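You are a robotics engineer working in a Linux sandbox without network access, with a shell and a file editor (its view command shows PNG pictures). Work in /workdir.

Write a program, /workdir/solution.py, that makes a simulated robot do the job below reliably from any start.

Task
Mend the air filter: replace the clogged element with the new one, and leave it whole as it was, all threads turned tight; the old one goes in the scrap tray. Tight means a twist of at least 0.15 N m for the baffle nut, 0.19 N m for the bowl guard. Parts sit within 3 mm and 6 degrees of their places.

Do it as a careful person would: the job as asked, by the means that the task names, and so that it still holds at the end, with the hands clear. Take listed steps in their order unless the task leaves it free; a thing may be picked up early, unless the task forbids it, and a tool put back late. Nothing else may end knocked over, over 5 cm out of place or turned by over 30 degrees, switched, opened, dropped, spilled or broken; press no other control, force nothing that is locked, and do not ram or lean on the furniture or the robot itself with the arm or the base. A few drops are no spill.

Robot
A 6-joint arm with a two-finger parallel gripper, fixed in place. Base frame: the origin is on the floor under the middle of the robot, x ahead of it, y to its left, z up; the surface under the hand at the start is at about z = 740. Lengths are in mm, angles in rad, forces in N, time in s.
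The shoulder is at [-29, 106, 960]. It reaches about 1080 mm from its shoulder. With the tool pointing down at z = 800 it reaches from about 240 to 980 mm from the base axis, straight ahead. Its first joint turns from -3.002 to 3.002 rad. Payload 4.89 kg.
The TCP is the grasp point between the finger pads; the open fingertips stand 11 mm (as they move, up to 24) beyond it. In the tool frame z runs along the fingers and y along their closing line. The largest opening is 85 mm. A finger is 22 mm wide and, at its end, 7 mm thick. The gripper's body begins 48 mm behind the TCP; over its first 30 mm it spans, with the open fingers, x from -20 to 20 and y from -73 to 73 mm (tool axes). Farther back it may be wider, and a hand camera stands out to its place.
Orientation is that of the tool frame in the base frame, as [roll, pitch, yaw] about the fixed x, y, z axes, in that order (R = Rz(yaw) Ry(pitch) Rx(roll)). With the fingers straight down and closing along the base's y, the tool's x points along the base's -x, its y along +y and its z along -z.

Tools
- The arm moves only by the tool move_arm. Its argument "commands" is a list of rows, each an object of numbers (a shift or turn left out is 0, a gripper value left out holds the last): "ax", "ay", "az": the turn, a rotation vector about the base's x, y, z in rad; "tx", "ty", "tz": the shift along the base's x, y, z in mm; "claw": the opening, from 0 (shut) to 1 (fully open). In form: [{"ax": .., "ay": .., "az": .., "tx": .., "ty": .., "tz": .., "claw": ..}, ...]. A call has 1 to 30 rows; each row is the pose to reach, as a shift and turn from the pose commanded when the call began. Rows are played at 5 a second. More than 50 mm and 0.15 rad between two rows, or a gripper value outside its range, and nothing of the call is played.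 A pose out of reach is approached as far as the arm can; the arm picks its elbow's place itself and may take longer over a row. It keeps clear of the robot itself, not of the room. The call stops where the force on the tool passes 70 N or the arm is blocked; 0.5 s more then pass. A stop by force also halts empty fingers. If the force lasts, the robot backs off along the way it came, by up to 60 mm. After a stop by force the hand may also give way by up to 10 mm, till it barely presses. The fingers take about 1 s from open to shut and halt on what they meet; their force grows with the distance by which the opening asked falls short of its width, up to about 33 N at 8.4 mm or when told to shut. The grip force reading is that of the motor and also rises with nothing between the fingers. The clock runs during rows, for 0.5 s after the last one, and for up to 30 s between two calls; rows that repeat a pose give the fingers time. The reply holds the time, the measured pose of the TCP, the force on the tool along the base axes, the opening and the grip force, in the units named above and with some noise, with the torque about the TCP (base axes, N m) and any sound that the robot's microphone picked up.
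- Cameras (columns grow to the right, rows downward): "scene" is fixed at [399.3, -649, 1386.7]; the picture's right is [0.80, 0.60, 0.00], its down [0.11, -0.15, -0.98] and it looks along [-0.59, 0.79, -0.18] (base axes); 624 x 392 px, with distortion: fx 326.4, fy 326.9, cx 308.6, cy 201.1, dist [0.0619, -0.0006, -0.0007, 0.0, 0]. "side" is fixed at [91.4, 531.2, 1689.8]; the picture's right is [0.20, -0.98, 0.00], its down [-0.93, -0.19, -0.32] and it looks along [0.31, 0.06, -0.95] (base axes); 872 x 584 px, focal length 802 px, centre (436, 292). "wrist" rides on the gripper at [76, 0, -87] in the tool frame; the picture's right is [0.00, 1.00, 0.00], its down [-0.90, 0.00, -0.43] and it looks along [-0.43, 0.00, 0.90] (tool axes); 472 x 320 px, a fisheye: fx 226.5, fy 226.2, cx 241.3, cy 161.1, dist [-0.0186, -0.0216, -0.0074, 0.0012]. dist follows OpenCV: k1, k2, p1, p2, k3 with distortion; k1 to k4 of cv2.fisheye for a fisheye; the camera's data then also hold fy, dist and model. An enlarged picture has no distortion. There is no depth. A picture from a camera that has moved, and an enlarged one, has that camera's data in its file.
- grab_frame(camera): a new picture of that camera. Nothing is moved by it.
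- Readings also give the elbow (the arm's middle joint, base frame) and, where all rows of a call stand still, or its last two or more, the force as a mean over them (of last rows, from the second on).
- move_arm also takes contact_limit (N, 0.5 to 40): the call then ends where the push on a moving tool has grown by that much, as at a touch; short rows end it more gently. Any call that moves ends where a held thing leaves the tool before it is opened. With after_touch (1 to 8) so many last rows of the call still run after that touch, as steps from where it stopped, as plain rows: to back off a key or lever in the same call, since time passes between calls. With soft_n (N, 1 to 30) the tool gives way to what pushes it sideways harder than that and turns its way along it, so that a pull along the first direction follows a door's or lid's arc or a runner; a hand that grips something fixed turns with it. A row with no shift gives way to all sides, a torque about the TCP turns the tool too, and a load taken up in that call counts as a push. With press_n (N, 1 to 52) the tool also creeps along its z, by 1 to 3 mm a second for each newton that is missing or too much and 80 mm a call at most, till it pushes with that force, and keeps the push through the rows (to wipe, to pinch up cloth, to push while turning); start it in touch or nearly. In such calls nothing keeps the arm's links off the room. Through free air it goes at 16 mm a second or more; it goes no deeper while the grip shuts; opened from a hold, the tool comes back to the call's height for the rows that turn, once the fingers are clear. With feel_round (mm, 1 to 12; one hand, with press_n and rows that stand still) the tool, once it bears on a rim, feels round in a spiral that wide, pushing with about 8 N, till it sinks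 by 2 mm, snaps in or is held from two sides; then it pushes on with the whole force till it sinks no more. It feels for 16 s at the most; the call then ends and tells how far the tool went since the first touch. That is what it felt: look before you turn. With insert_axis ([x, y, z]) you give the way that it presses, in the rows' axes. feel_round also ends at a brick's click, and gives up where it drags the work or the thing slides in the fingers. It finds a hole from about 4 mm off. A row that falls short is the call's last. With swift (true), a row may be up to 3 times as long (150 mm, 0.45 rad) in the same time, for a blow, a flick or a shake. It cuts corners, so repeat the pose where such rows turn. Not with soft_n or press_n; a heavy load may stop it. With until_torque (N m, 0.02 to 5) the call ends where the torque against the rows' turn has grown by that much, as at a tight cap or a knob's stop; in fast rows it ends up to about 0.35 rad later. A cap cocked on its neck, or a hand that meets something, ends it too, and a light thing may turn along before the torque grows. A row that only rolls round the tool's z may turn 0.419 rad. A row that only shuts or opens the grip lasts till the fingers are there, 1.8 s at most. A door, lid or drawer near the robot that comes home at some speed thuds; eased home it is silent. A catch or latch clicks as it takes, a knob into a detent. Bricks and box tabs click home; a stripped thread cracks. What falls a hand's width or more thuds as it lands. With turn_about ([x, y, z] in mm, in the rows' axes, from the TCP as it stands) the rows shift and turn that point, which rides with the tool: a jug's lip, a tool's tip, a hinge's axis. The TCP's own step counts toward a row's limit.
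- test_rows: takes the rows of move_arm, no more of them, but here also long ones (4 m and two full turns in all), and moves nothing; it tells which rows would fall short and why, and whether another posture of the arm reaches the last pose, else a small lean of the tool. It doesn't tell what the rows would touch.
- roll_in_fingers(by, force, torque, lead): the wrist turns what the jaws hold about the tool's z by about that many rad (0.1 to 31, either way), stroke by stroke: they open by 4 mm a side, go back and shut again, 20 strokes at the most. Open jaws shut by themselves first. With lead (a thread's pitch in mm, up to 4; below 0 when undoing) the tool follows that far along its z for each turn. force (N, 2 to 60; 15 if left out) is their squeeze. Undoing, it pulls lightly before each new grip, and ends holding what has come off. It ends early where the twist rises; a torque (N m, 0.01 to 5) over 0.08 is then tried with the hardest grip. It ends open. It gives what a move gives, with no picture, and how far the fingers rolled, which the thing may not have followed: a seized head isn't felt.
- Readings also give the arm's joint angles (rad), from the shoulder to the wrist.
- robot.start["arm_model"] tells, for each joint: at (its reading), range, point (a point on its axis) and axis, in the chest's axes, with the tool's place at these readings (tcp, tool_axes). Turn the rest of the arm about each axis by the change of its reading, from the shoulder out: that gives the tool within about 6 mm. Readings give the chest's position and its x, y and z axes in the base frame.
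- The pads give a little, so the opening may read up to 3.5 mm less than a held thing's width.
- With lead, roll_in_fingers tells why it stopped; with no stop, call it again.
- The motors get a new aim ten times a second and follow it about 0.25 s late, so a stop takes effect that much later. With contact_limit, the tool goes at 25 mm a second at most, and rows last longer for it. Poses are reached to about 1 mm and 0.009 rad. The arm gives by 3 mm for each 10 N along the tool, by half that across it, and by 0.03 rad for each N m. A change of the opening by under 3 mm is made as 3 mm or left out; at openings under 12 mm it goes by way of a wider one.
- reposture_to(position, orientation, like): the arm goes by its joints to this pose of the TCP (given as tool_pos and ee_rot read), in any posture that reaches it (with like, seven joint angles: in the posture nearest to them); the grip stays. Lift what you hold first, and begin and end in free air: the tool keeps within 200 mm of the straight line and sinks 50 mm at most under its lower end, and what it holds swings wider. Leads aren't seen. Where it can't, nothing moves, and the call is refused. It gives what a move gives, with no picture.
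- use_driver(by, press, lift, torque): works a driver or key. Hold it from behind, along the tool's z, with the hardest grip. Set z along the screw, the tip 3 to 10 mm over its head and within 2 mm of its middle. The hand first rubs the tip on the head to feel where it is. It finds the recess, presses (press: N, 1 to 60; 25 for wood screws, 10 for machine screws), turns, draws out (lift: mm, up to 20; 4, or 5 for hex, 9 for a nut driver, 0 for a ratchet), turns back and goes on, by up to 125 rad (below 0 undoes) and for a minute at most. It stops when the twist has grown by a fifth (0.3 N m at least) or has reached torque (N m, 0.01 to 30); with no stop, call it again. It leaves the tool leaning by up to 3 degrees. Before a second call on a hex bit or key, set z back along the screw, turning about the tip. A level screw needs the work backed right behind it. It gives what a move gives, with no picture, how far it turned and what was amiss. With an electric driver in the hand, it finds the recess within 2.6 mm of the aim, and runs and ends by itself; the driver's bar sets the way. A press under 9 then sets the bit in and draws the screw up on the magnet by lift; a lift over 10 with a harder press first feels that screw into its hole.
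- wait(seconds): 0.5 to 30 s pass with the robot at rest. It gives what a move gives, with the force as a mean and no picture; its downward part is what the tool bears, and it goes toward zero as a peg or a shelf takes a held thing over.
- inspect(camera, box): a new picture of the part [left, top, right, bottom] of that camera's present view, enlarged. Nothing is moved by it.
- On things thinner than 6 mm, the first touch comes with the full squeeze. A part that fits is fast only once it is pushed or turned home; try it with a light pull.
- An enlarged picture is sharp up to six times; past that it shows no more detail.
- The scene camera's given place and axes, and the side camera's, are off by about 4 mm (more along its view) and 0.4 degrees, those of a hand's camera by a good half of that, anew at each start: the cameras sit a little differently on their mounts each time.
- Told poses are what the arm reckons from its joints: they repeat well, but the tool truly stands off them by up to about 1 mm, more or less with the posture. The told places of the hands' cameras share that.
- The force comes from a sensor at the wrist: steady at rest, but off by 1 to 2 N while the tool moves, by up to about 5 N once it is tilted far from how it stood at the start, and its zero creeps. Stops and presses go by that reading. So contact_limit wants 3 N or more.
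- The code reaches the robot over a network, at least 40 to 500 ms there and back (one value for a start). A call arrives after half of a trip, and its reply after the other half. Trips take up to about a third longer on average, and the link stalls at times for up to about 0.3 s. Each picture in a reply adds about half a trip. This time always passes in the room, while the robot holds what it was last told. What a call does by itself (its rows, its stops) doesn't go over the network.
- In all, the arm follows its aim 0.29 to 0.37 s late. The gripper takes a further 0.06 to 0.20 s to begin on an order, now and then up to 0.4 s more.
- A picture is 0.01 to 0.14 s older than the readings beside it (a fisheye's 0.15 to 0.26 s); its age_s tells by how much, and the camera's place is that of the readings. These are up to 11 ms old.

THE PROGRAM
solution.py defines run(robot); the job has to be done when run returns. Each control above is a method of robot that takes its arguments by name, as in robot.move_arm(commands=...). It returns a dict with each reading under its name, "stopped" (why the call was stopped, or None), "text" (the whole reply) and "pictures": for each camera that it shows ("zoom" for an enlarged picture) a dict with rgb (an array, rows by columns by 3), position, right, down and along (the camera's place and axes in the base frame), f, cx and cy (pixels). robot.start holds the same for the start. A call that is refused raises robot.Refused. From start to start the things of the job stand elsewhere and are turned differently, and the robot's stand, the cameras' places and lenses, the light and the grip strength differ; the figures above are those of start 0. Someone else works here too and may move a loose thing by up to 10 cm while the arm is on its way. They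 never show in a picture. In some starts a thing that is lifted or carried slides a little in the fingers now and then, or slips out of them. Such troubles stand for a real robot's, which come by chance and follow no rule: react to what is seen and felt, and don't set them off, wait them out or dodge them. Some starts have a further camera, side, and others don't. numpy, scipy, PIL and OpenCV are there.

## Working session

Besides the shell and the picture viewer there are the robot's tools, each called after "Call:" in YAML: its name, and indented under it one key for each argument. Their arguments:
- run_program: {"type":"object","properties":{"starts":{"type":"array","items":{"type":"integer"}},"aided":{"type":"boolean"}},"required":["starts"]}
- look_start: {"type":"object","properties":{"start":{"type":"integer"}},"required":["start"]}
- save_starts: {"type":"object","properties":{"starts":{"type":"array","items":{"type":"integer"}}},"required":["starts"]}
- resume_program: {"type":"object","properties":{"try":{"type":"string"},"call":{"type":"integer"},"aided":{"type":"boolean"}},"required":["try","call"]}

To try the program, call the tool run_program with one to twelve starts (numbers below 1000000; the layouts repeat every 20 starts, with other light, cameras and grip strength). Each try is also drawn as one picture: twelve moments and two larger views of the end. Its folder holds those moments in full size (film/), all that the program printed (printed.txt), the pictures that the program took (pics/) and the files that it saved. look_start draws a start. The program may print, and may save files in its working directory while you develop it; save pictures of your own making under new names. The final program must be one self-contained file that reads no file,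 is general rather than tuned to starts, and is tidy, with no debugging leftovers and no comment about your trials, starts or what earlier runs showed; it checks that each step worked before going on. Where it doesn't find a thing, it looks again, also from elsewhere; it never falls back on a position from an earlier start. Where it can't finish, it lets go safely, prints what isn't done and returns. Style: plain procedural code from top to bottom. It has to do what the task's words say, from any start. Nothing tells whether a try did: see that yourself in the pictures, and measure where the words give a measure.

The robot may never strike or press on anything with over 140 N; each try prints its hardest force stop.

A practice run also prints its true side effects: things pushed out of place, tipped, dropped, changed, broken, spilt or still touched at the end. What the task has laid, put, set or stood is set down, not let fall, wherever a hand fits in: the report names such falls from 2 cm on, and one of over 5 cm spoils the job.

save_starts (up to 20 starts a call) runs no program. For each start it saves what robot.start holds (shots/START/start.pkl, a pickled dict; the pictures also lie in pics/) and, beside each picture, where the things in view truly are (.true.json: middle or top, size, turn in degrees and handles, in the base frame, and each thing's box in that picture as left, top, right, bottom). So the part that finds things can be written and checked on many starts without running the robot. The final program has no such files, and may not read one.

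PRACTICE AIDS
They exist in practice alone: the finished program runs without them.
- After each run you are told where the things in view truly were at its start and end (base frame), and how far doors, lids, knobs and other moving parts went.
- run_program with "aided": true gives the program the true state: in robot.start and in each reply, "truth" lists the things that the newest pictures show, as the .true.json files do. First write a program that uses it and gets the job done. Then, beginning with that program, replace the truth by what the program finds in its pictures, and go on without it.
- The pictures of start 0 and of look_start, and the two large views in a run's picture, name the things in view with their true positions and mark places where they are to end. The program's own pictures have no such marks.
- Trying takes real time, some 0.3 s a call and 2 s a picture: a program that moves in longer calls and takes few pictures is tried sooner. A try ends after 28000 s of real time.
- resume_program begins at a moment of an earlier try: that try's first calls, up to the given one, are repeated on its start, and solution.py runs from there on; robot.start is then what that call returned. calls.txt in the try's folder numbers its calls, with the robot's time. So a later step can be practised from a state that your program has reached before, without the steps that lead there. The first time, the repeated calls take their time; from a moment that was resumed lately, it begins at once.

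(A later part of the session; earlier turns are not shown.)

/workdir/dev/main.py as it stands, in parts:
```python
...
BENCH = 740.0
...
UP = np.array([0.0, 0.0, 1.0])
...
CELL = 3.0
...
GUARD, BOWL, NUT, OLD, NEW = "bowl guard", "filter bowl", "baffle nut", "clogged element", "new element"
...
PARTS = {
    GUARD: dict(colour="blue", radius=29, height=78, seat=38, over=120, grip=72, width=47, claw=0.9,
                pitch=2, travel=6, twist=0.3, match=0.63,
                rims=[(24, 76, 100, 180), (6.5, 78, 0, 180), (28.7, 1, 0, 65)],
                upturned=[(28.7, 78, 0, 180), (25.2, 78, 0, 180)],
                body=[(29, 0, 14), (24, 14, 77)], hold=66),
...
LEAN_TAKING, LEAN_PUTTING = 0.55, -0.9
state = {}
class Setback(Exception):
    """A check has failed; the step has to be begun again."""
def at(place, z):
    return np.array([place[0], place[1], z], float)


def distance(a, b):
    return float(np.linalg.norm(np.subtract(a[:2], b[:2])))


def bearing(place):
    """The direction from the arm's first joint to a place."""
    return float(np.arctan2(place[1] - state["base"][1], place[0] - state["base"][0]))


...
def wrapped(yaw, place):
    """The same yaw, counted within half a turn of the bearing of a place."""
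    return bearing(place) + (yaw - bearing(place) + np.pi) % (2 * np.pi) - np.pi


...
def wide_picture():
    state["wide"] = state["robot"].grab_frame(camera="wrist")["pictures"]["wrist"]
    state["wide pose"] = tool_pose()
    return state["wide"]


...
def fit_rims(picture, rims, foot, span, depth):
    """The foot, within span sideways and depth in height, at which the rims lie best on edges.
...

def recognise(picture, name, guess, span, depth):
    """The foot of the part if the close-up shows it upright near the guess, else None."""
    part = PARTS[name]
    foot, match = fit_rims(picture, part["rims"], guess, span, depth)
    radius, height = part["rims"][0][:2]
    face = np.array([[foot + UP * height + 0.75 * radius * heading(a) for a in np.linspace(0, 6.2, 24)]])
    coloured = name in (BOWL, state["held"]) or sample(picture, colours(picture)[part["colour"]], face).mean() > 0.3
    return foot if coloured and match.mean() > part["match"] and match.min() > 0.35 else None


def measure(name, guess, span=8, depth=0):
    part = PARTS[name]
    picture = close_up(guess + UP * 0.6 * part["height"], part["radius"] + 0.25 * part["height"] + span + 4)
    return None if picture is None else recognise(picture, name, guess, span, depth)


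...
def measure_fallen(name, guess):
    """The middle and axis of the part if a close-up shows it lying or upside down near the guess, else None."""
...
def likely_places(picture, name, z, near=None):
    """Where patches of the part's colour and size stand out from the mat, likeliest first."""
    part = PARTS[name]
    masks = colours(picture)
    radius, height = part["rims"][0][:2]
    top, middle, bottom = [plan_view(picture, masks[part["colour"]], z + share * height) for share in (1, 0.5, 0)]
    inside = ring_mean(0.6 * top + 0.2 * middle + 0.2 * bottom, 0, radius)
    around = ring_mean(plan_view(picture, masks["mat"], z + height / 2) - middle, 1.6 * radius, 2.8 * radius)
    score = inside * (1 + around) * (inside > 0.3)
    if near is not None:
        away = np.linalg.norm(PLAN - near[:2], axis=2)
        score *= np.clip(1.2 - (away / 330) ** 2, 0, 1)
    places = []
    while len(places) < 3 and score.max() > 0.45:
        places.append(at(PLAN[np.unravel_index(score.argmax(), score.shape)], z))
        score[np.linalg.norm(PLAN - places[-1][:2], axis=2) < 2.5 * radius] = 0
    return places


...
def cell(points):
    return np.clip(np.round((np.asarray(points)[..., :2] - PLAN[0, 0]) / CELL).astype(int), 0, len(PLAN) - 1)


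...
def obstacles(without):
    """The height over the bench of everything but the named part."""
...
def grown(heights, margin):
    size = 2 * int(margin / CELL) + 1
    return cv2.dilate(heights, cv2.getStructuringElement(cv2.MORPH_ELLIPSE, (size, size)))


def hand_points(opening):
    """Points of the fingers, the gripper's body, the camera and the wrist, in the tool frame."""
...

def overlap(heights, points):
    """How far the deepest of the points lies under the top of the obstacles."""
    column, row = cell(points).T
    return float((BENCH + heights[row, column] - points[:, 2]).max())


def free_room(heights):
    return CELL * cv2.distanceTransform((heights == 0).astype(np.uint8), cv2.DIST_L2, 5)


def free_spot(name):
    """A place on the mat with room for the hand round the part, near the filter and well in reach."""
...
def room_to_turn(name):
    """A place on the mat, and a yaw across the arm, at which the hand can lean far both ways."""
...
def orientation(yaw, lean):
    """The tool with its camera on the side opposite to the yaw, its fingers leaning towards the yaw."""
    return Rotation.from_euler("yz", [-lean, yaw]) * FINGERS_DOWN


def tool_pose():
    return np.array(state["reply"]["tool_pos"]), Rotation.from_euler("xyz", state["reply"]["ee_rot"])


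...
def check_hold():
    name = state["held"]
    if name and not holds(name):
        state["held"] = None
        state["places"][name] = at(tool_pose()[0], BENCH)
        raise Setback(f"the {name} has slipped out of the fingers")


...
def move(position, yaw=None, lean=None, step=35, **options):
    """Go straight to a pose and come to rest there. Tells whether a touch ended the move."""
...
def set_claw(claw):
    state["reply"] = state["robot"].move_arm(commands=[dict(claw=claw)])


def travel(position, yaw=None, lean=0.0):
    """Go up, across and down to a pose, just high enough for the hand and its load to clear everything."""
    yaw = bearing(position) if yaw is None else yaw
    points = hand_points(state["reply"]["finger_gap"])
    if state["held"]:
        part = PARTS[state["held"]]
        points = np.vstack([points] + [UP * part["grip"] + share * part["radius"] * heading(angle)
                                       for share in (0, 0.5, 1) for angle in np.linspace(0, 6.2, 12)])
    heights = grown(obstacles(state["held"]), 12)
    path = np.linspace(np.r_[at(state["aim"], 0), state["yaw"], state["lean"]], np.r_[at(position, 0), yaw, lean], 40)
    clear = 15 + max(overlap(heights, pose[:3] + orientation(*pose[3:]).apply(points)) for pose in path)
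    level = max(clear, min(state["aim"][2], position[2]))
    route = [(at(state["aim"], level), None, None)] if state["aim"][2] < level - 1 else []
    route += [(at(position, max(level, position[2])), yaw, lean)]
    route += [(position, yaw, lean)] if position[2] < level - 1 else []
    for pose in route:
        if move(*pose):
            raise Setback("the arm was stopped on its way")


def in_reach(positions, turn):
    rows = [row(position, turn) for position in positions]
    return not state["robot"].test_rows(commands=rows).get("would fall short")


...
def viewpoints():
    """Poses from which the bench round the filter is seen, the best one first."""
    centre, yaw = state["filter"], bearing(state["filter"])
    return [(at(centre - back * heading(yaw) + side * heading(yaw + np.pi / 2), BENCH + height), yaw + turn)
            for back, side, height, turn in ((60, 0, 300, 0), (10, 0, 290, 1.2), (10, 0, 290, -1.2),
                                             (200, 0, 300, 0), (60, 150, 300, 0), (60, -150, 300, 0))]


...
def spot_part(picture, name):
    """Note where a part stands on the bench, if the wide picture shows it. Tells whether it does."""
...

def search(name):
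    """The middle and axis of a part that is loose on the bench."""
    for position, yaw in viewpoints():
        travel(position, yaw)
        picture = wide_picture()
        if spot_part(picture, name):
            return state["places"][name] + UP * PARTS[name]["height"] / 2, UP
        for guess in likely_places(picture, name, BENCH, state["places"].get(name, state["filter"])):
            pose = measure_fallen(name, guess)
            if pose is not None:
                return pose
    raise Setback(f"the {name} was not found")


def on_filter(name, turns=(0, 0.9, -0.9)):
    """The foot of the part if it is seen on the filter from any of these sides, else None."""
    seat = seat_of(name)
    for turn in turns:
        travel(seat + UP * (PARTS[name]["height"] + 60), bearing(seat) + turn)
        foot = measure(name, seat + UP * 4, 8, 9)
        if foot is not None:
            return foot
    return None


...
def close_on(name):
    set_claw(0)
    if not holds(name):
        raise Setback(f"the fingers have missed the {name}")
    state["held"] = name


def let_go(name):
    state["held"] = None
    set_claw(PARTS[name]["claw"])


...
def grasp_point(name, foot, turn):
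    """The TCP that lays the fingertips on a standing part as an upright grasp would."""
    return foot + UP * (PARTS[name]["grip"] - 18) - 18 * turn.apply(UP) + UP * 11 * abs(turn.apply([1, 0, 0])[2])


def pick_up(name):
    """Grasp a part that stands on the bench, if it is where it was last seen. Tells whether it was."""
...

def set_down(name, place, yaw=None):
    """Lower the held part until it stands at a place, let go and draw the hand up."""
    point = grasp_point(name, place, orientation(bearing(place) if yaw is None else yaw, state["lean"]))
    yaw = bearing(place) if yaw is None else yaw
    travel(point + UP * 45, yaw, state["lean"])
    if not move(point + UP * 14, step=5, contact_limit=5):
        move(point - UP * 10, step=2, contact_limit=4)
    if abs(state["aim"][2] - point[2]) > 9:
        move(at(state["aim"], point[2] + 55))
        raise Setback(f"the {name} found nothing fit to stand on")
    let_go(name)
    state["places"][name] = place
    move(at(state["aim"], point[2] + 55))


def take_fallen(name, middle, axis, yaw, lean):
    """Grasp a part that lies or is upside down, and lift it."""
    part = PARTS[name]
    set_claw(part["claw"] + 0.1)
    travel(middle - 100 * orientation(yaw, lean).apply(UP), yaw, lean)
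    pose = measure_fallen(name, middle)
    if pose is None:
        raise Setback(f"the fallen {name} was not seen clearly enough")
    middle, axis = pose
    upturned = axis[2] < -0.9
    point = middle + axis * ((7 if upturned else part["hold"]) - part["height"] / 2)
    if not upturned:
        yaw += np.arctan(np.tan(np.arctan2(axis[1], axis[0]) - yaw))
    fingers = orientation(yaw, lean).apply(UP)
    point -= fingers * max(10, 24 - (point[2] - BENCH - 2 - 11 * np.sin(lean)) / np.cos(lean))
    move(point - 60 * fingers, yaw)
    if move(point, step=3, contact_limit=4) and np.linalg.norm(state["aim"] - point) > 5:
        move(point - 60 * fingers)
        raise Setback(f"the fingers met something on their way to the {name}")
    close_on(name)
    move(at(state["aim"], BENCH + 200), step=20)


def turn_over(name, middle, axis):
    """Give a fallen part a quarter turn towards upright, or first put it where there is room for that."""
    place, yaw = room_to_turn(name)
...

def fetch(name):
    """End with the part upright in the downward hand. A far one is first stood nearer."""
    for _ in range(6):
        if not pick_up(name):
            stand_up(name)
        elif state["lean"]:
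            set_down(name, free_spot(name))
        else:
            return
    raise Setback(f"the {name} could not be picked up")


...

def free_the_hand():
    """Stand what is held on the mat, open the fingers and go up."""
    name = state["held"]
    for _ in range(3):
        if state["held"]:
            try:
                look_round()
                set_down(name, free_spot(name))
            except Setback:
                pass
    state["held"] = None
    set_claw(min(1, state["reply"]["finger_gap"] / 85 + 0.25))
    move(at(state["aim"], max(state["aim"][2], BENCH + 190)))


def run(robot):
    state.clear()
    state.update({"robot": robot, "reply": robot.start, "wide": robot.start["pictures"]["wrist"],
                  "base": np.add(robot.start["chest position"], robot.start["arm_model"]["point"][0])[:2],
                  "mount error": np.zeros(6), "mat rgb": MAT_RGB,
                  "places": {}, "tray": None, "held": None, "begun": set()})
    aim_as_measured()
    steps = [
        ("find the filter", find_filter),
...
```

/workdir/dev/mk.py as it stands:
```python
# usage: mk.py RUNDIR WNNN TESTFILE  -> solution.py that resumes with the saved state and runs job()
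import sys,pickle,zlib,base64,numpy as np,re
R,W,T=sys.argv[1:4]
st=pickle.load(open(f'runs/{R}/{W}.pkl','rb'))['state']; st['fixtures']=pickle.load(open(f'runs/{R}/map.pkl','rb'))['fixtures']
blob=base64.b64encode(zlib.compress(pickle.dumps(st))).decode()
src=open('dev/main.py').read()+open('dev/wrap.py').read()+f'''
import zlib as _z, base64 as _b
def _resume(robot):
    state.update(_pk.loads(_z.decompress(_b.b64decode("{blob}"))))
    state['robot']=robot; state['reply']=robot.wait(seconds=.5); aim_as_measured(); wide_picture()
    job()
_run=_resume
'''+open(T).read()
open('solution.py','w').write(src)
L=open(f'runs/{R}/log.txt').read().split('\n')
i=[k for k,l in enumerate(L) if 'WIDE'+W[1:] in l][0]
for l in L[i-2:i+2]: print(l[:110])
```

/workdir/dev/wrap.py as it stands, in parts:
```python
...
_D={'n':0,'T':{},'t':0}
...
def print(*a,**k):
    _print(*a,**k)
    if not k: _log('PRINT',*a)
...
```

View /workdir/view/m.png

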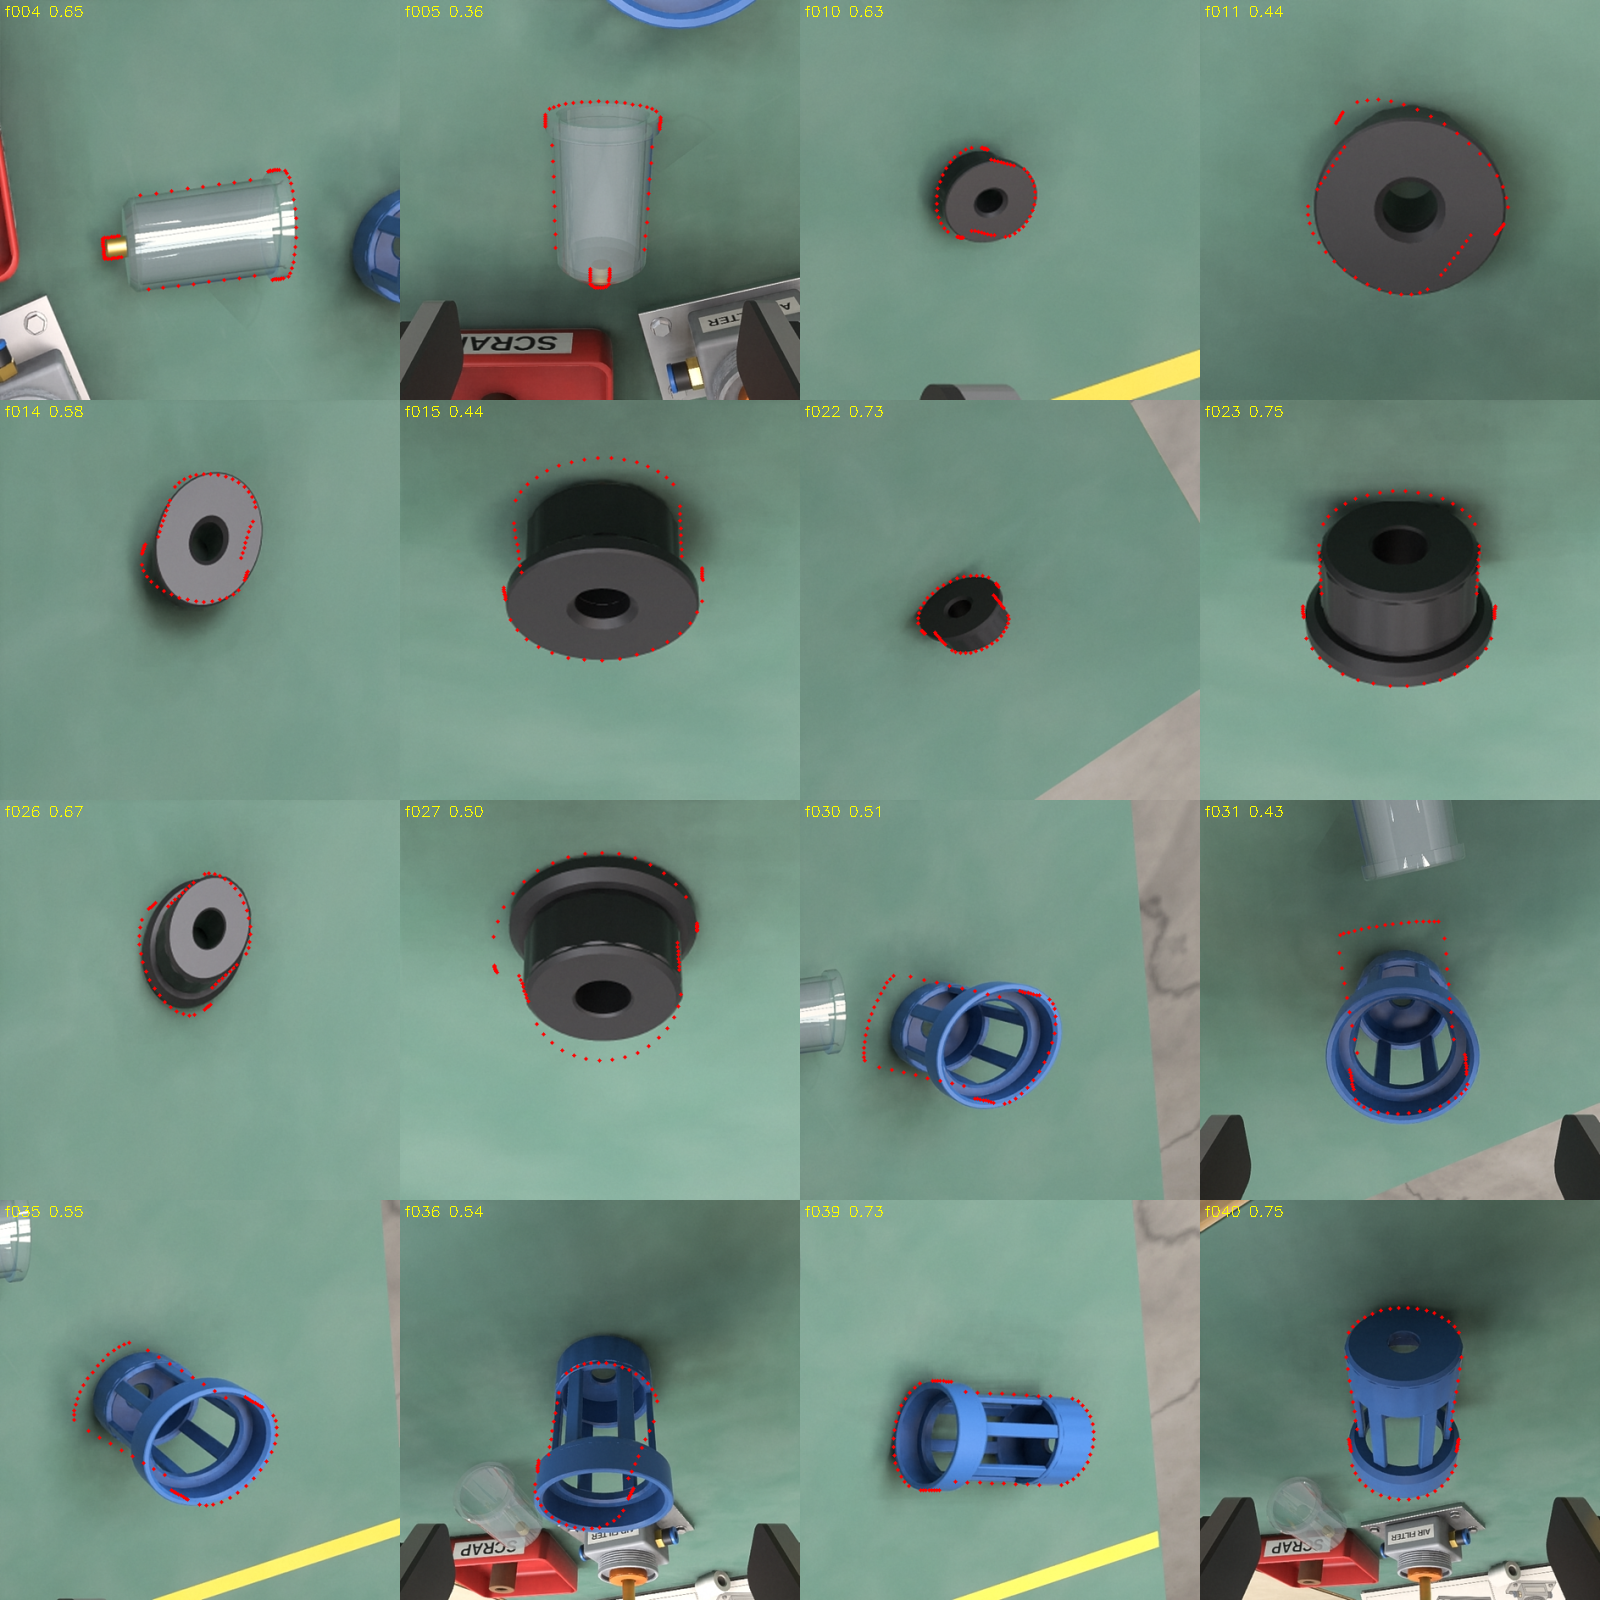

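```bash
cd /workdir; python3 - <<'E'
s=open('dev/main.py').read()
def rep(a,b,n=1):
    global s
    assert s.count(a)==n,(a,s.count(a))
    s=s.replace(a,b)
def between(a,b,new):
    global s
    i=s.index(a); j=s.index(b,i); s=s[:i]+new+s[j:]
between("def recognise","def measure(",'''def recognise(picture, name, guess, span, depth):
    """The foot of the part if the close-up shows it upright near the guess, else None."""
    foot, match = fit_rims(picture, PARTS[name]["rims"], guess, span, depth)
    return foot if match.mean() > PARTS[name]["match"] and match.min() > 0.35 else None


''')
rep("(away / 330)","(away / 400)")
rep('''        state["places"][name] = at(tool_pose()[0], BENCH)
''','''        state["places"].pop(name, None)
''')
between("    route = [(at(state","def in_reach",'''    if (state["aim"][2] < level - 1 and move(at(state["aim"], level))
            or move(at(position, max(level, position[2])), yaw, lean)
            or position[2] < level - 1 and move(position, step=5, contact_limit=10)):
        raise Setback("the arm was stopped on its way")


''')
between("def search(name)","def on_filter",'''def search(name):
    """Find a loose part. Gives its middle and axis if it has fallen over, None if it stands."""
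    for position, yaw in viewpoints():
        travel(position, yaw)
        picture = wide_picture()
        if spot_part(picture, name):
            return None
        poses = [measure_fallen(name, guess)
                 for guess in likely_places(picture, name, BENCH, state["places"].get(name, state["filter"]))]
        for middle, axis in filter(None, poses):
            if height_at(state["fixtures"], middle) < 30:
                across = np.arctan2(axis[0], -axis[1]) - bearing(middle)
                travel(middle + UP * 110, bearing(middle) + np.arctan(np.tan(across)))
                if spot_part(wide_picture(), name):
                    return None
                pose = measure_fallen(name, middle)
                if pose is not None:
                    return pose
    raise Setback(f"the {name} was not found")


''')
between("def overlap(","def free_room",'''def height_at(heights, points):
    column, row = cell(points).T
    return heights[row, column]


def overlap(heights, points):
    """How far the deepest of the points lies under the top of the obstacles."""
    return float((BENCH + height_at(heights, points) - points[:, 2]).max())


''')
between("def set_down","def fetch",'''def set_down(name, place, yaw=None):
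    """Lower the held part until it stands at a place, let go and draw the hand up."""
    yaw = bearing(place) if yaw is None else yaw
    point = grasp_point(name, place, orientation(yaw, state["lean"]))
    travel(point + UP * 45, yaw, state["lean"])
    if move(point + UP * 14, step=5, contact_limit=5):
        cv2.circle(state["fixtures"], cell(place).tolist(), int(30 / CELL), 45, -1)
        move(point + UP * 55)
        raise Setback(f"something is in the way where the {name} was to stand")
    lower_and_let_go(name)
    state["places"][name] = place
    move(point + UP * 55)


def lower_and_let_go(name):
    move(at(state["aim"], BENCH + 12), step=2, contact_limit=4)
    let_go(name)


def take_fallen(name, point, yaw, lean, opening):
    """Grasp a fallen part about a point of its axis, with the fingertips just off the bench, and lift it."""
    fingers = orientation(yaw, lean).apply(UP)
    point = point - fingers * max(10, 24 - (point[2] - BENCH - 2 - 11 * np.sin(lean)) / np.cos(lean))
    set_claw(opening / 85)
    travel(point - 70 * fingers, yaw, lean)
    if move(point, step=3, contact_limit=4) and np.linalg.norm(state["aim"] - point) > 5:
        move(point - 70 * fingers)
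        raise Setback(f"the fingers met something on their way to the {name}")
    close_on(name)
    move(at(state["aim"], BENCH + 170), step=20)


def turn_over(name, middle, axis):
    """Give a fallen part a quarter turn towards upright, or first put it where there is room for that."""
    part = PARTS[name]
    place, yaw = room_to_turn(name)
    upturned = axis[2] < -0.9
    top = middle + UP * (part["height"] / 2 - 7)
    lies_at = yaw if upturned else np.arctan2(-axis[1], -axis[0])
    if distance(middle, place) < 40 and np.cos(lies_at - yaw) > 0.9:
        point = top if upturned else middle + axis * (part["hold"] - part["height"] / 2)
        take_fallen(name, point, wrapped(lies_at, middle), LEAN_TAKING, 2 * part["radius"] + 16)
        travel(at(place, BENCH + 170), yaw, LEAN_PUTTING)
    else:
        point = top if upturned else middle
        heights = grown(obstacles(name), 3)
        options = []
        for skew in np.arange(16) * np.pi / 8:
            length = 0 if upturned else part["height"] * abs(np.sin(skew))
            opening = 10 + length + 2 * part["radius"] * (1 if upturned else abs(np.cos(skew)))
            hand = point + UP * 10 + orientation(lies_at + skew, 0).apply(hand_points(opening))
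            if opening <= 85 and np.cos(lies_at + skew - bearing(middle)) > -0.8:
                options.append((overlap(heights, hand) + 0.2 * length + 3 * abs(np.sin(2 * skew)), skew, opening))
        _, skew, opening = min(options)
        take_fallen(name, point, wrapped(lies_at + skew, middle), 0, opening)
        turn = np.clip(wrapped(yaw + skew, place) - bearing(place), -2.5, 2.5)
        travel(at(place, BENCH + 170), bearing(place) + turn)
    move(at(place, BENCH + 110))
    lower_and_let_go(name)
    state["places"][name] = place
    move(at(state["aim"], BENCH + 170), step=20)


def stand_up(name):
    """Find a loose part and see to it that it stands upright."""
    for _ in range(8):
        pose = search(name)
        if pose is None:
            return
        turn_over(name, *pose)
    raise Setback(f"the {name} could not be stood up")


''')
rep('''        if not pick_up(name):
            stand_up(name)''','''        if name not in state["places"] or not pick_up(name):
            stand_up(name)''')
between("def free_the_hand","def run(",'''def free_the_hand():
    """Stand what is held on the mat, open the fingers and go up."""
    name = state["held"]
    for _ in range(3):
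        if state["held"]:
            try:
                set_down(name, free_spot(name))
            except Setback as setback:
                print(f"free the hand: {setback}")
    if state["held"]:
        state["held"] = None
        lower_and_let_go(name)
    set_claw(min(1, state["reply"]["finger_gap"] / 85 + 0.1))
    move(at(state["aim"], max(state["aim"][2], BENCH + 190)))


''')
open('dev/main.py','w').write(s)
E
cat > dev/j3.py <<'E'
def job():
    for name in (NEW,NUT,BOWL,GUARD):
        state['places'][name]=at(np.array(_T0[name]['centre']),BENCH)
    for name in (BOWL,NEW,NUT,GUARD):
        state['places'].pop(name)
        try: stand_up(name); print(name,'stands',state['places'][name].round(),_D['T'][name])
        except Setback as e: print(name,e); free_the_hand()
_T0={GUARD:{'centre':[167,673,0]},BOWL:{'centre':[257,628,0]},NUT:{'centre':[220,790,0]},NEW:{'centre':[536,706,0]}}
E
python3 dev/mk.py 019_start120 w014 dev/j3.py >/dev/null; python3 -m pyflakes dev/main.py 2>&1 | head
```

```text
python3.13: No module named pyflakes
```

Call:
resume_program:
  try: "019_start120"
  call: 146
  aided: true

```text
start 120: the program ran to its end; ended at 1448 s after 401 calls; force stops 0; side effects: none; picture: runs/021_start120/film.png
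truly, at the start (base frame, mm): swirl ring middle [357.0, 680.0, 788.0], turned -90.0 degrees; new element middle [506.0, 685.0, 757.0], turned 58.0 degrees; filter bowl middle [357.0, 680.0, 822.0], turned -90.0 degrees; bowl guard middle [357.0, 680.0, 817.0], turned -90.0 degrees; clogged element middle [357.0, 680.0, 809.0], turned -90.0 degrees; filter scrap top [370.0, 546.0, 744.0], turned -105.0 degrees; scrap tray middle [370.0, 546.0, 755.0], turned -105.0 degrees; air filter leaflet middle [653.0, 685.0, 873.0], turned -86.0 degrees
truly, at the end (base frame, mm): swirl ring middle [357.0, 680.0, 788.0], turned -90.0 degrees; new element middle [312.0, 777.0, 757.0], turned 52.0 degrees; filter bowl middle [180.0, 510.0, 778.0], turned 106.0 degrees; baffle nut middle [171.0, 800.0, 748.0], turned -93.0 degrees; bowl guard middle [147.0, 665.0, 767.0], turned -175.0 degrees; clogged element middle [368.0, 537.0, 761.0], turned -96.0 degrees; filter scrap top [370.0, 546.0, 744.0], turned -105.0 degrees; scrap tray middle [370.0, 546.0, 755.0], turned -105.0 degrees; solenoid coil middle [377.0, 963.0, 754.0], turned -90.0 degrees
filter bowl stands [182. 511. 740.] {'name': 'filter bowl', 'centre': [180.0, 510.0, 778.0], 'size': [44.0, 44.0, 76.0], 'yaw': 106.0, 'tilt': 0, 'foot_top_z': [740.0, 816.0]}
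new element stands [312. 776. 740.] {'name': 'new element', 'centre': [312.0, 777.0, 757.0], 'size': [25.0, 25.0, 34.0], 'yaw': 52.0, 'tilt': 0, 'foot_top_z': [740.0, 774.0]}
baffle nut stands [173. 798. 740.] {'name': 'baffle nut', 'centre': [171.0, 800.0, 748.0], 'size': [30.0, 30.0, 16.0], 'yaw': -93.0, 'tilt': 0, 'foot_top_z': [740.0, 756.0]}
bowl guard the bowl guard was not found
```

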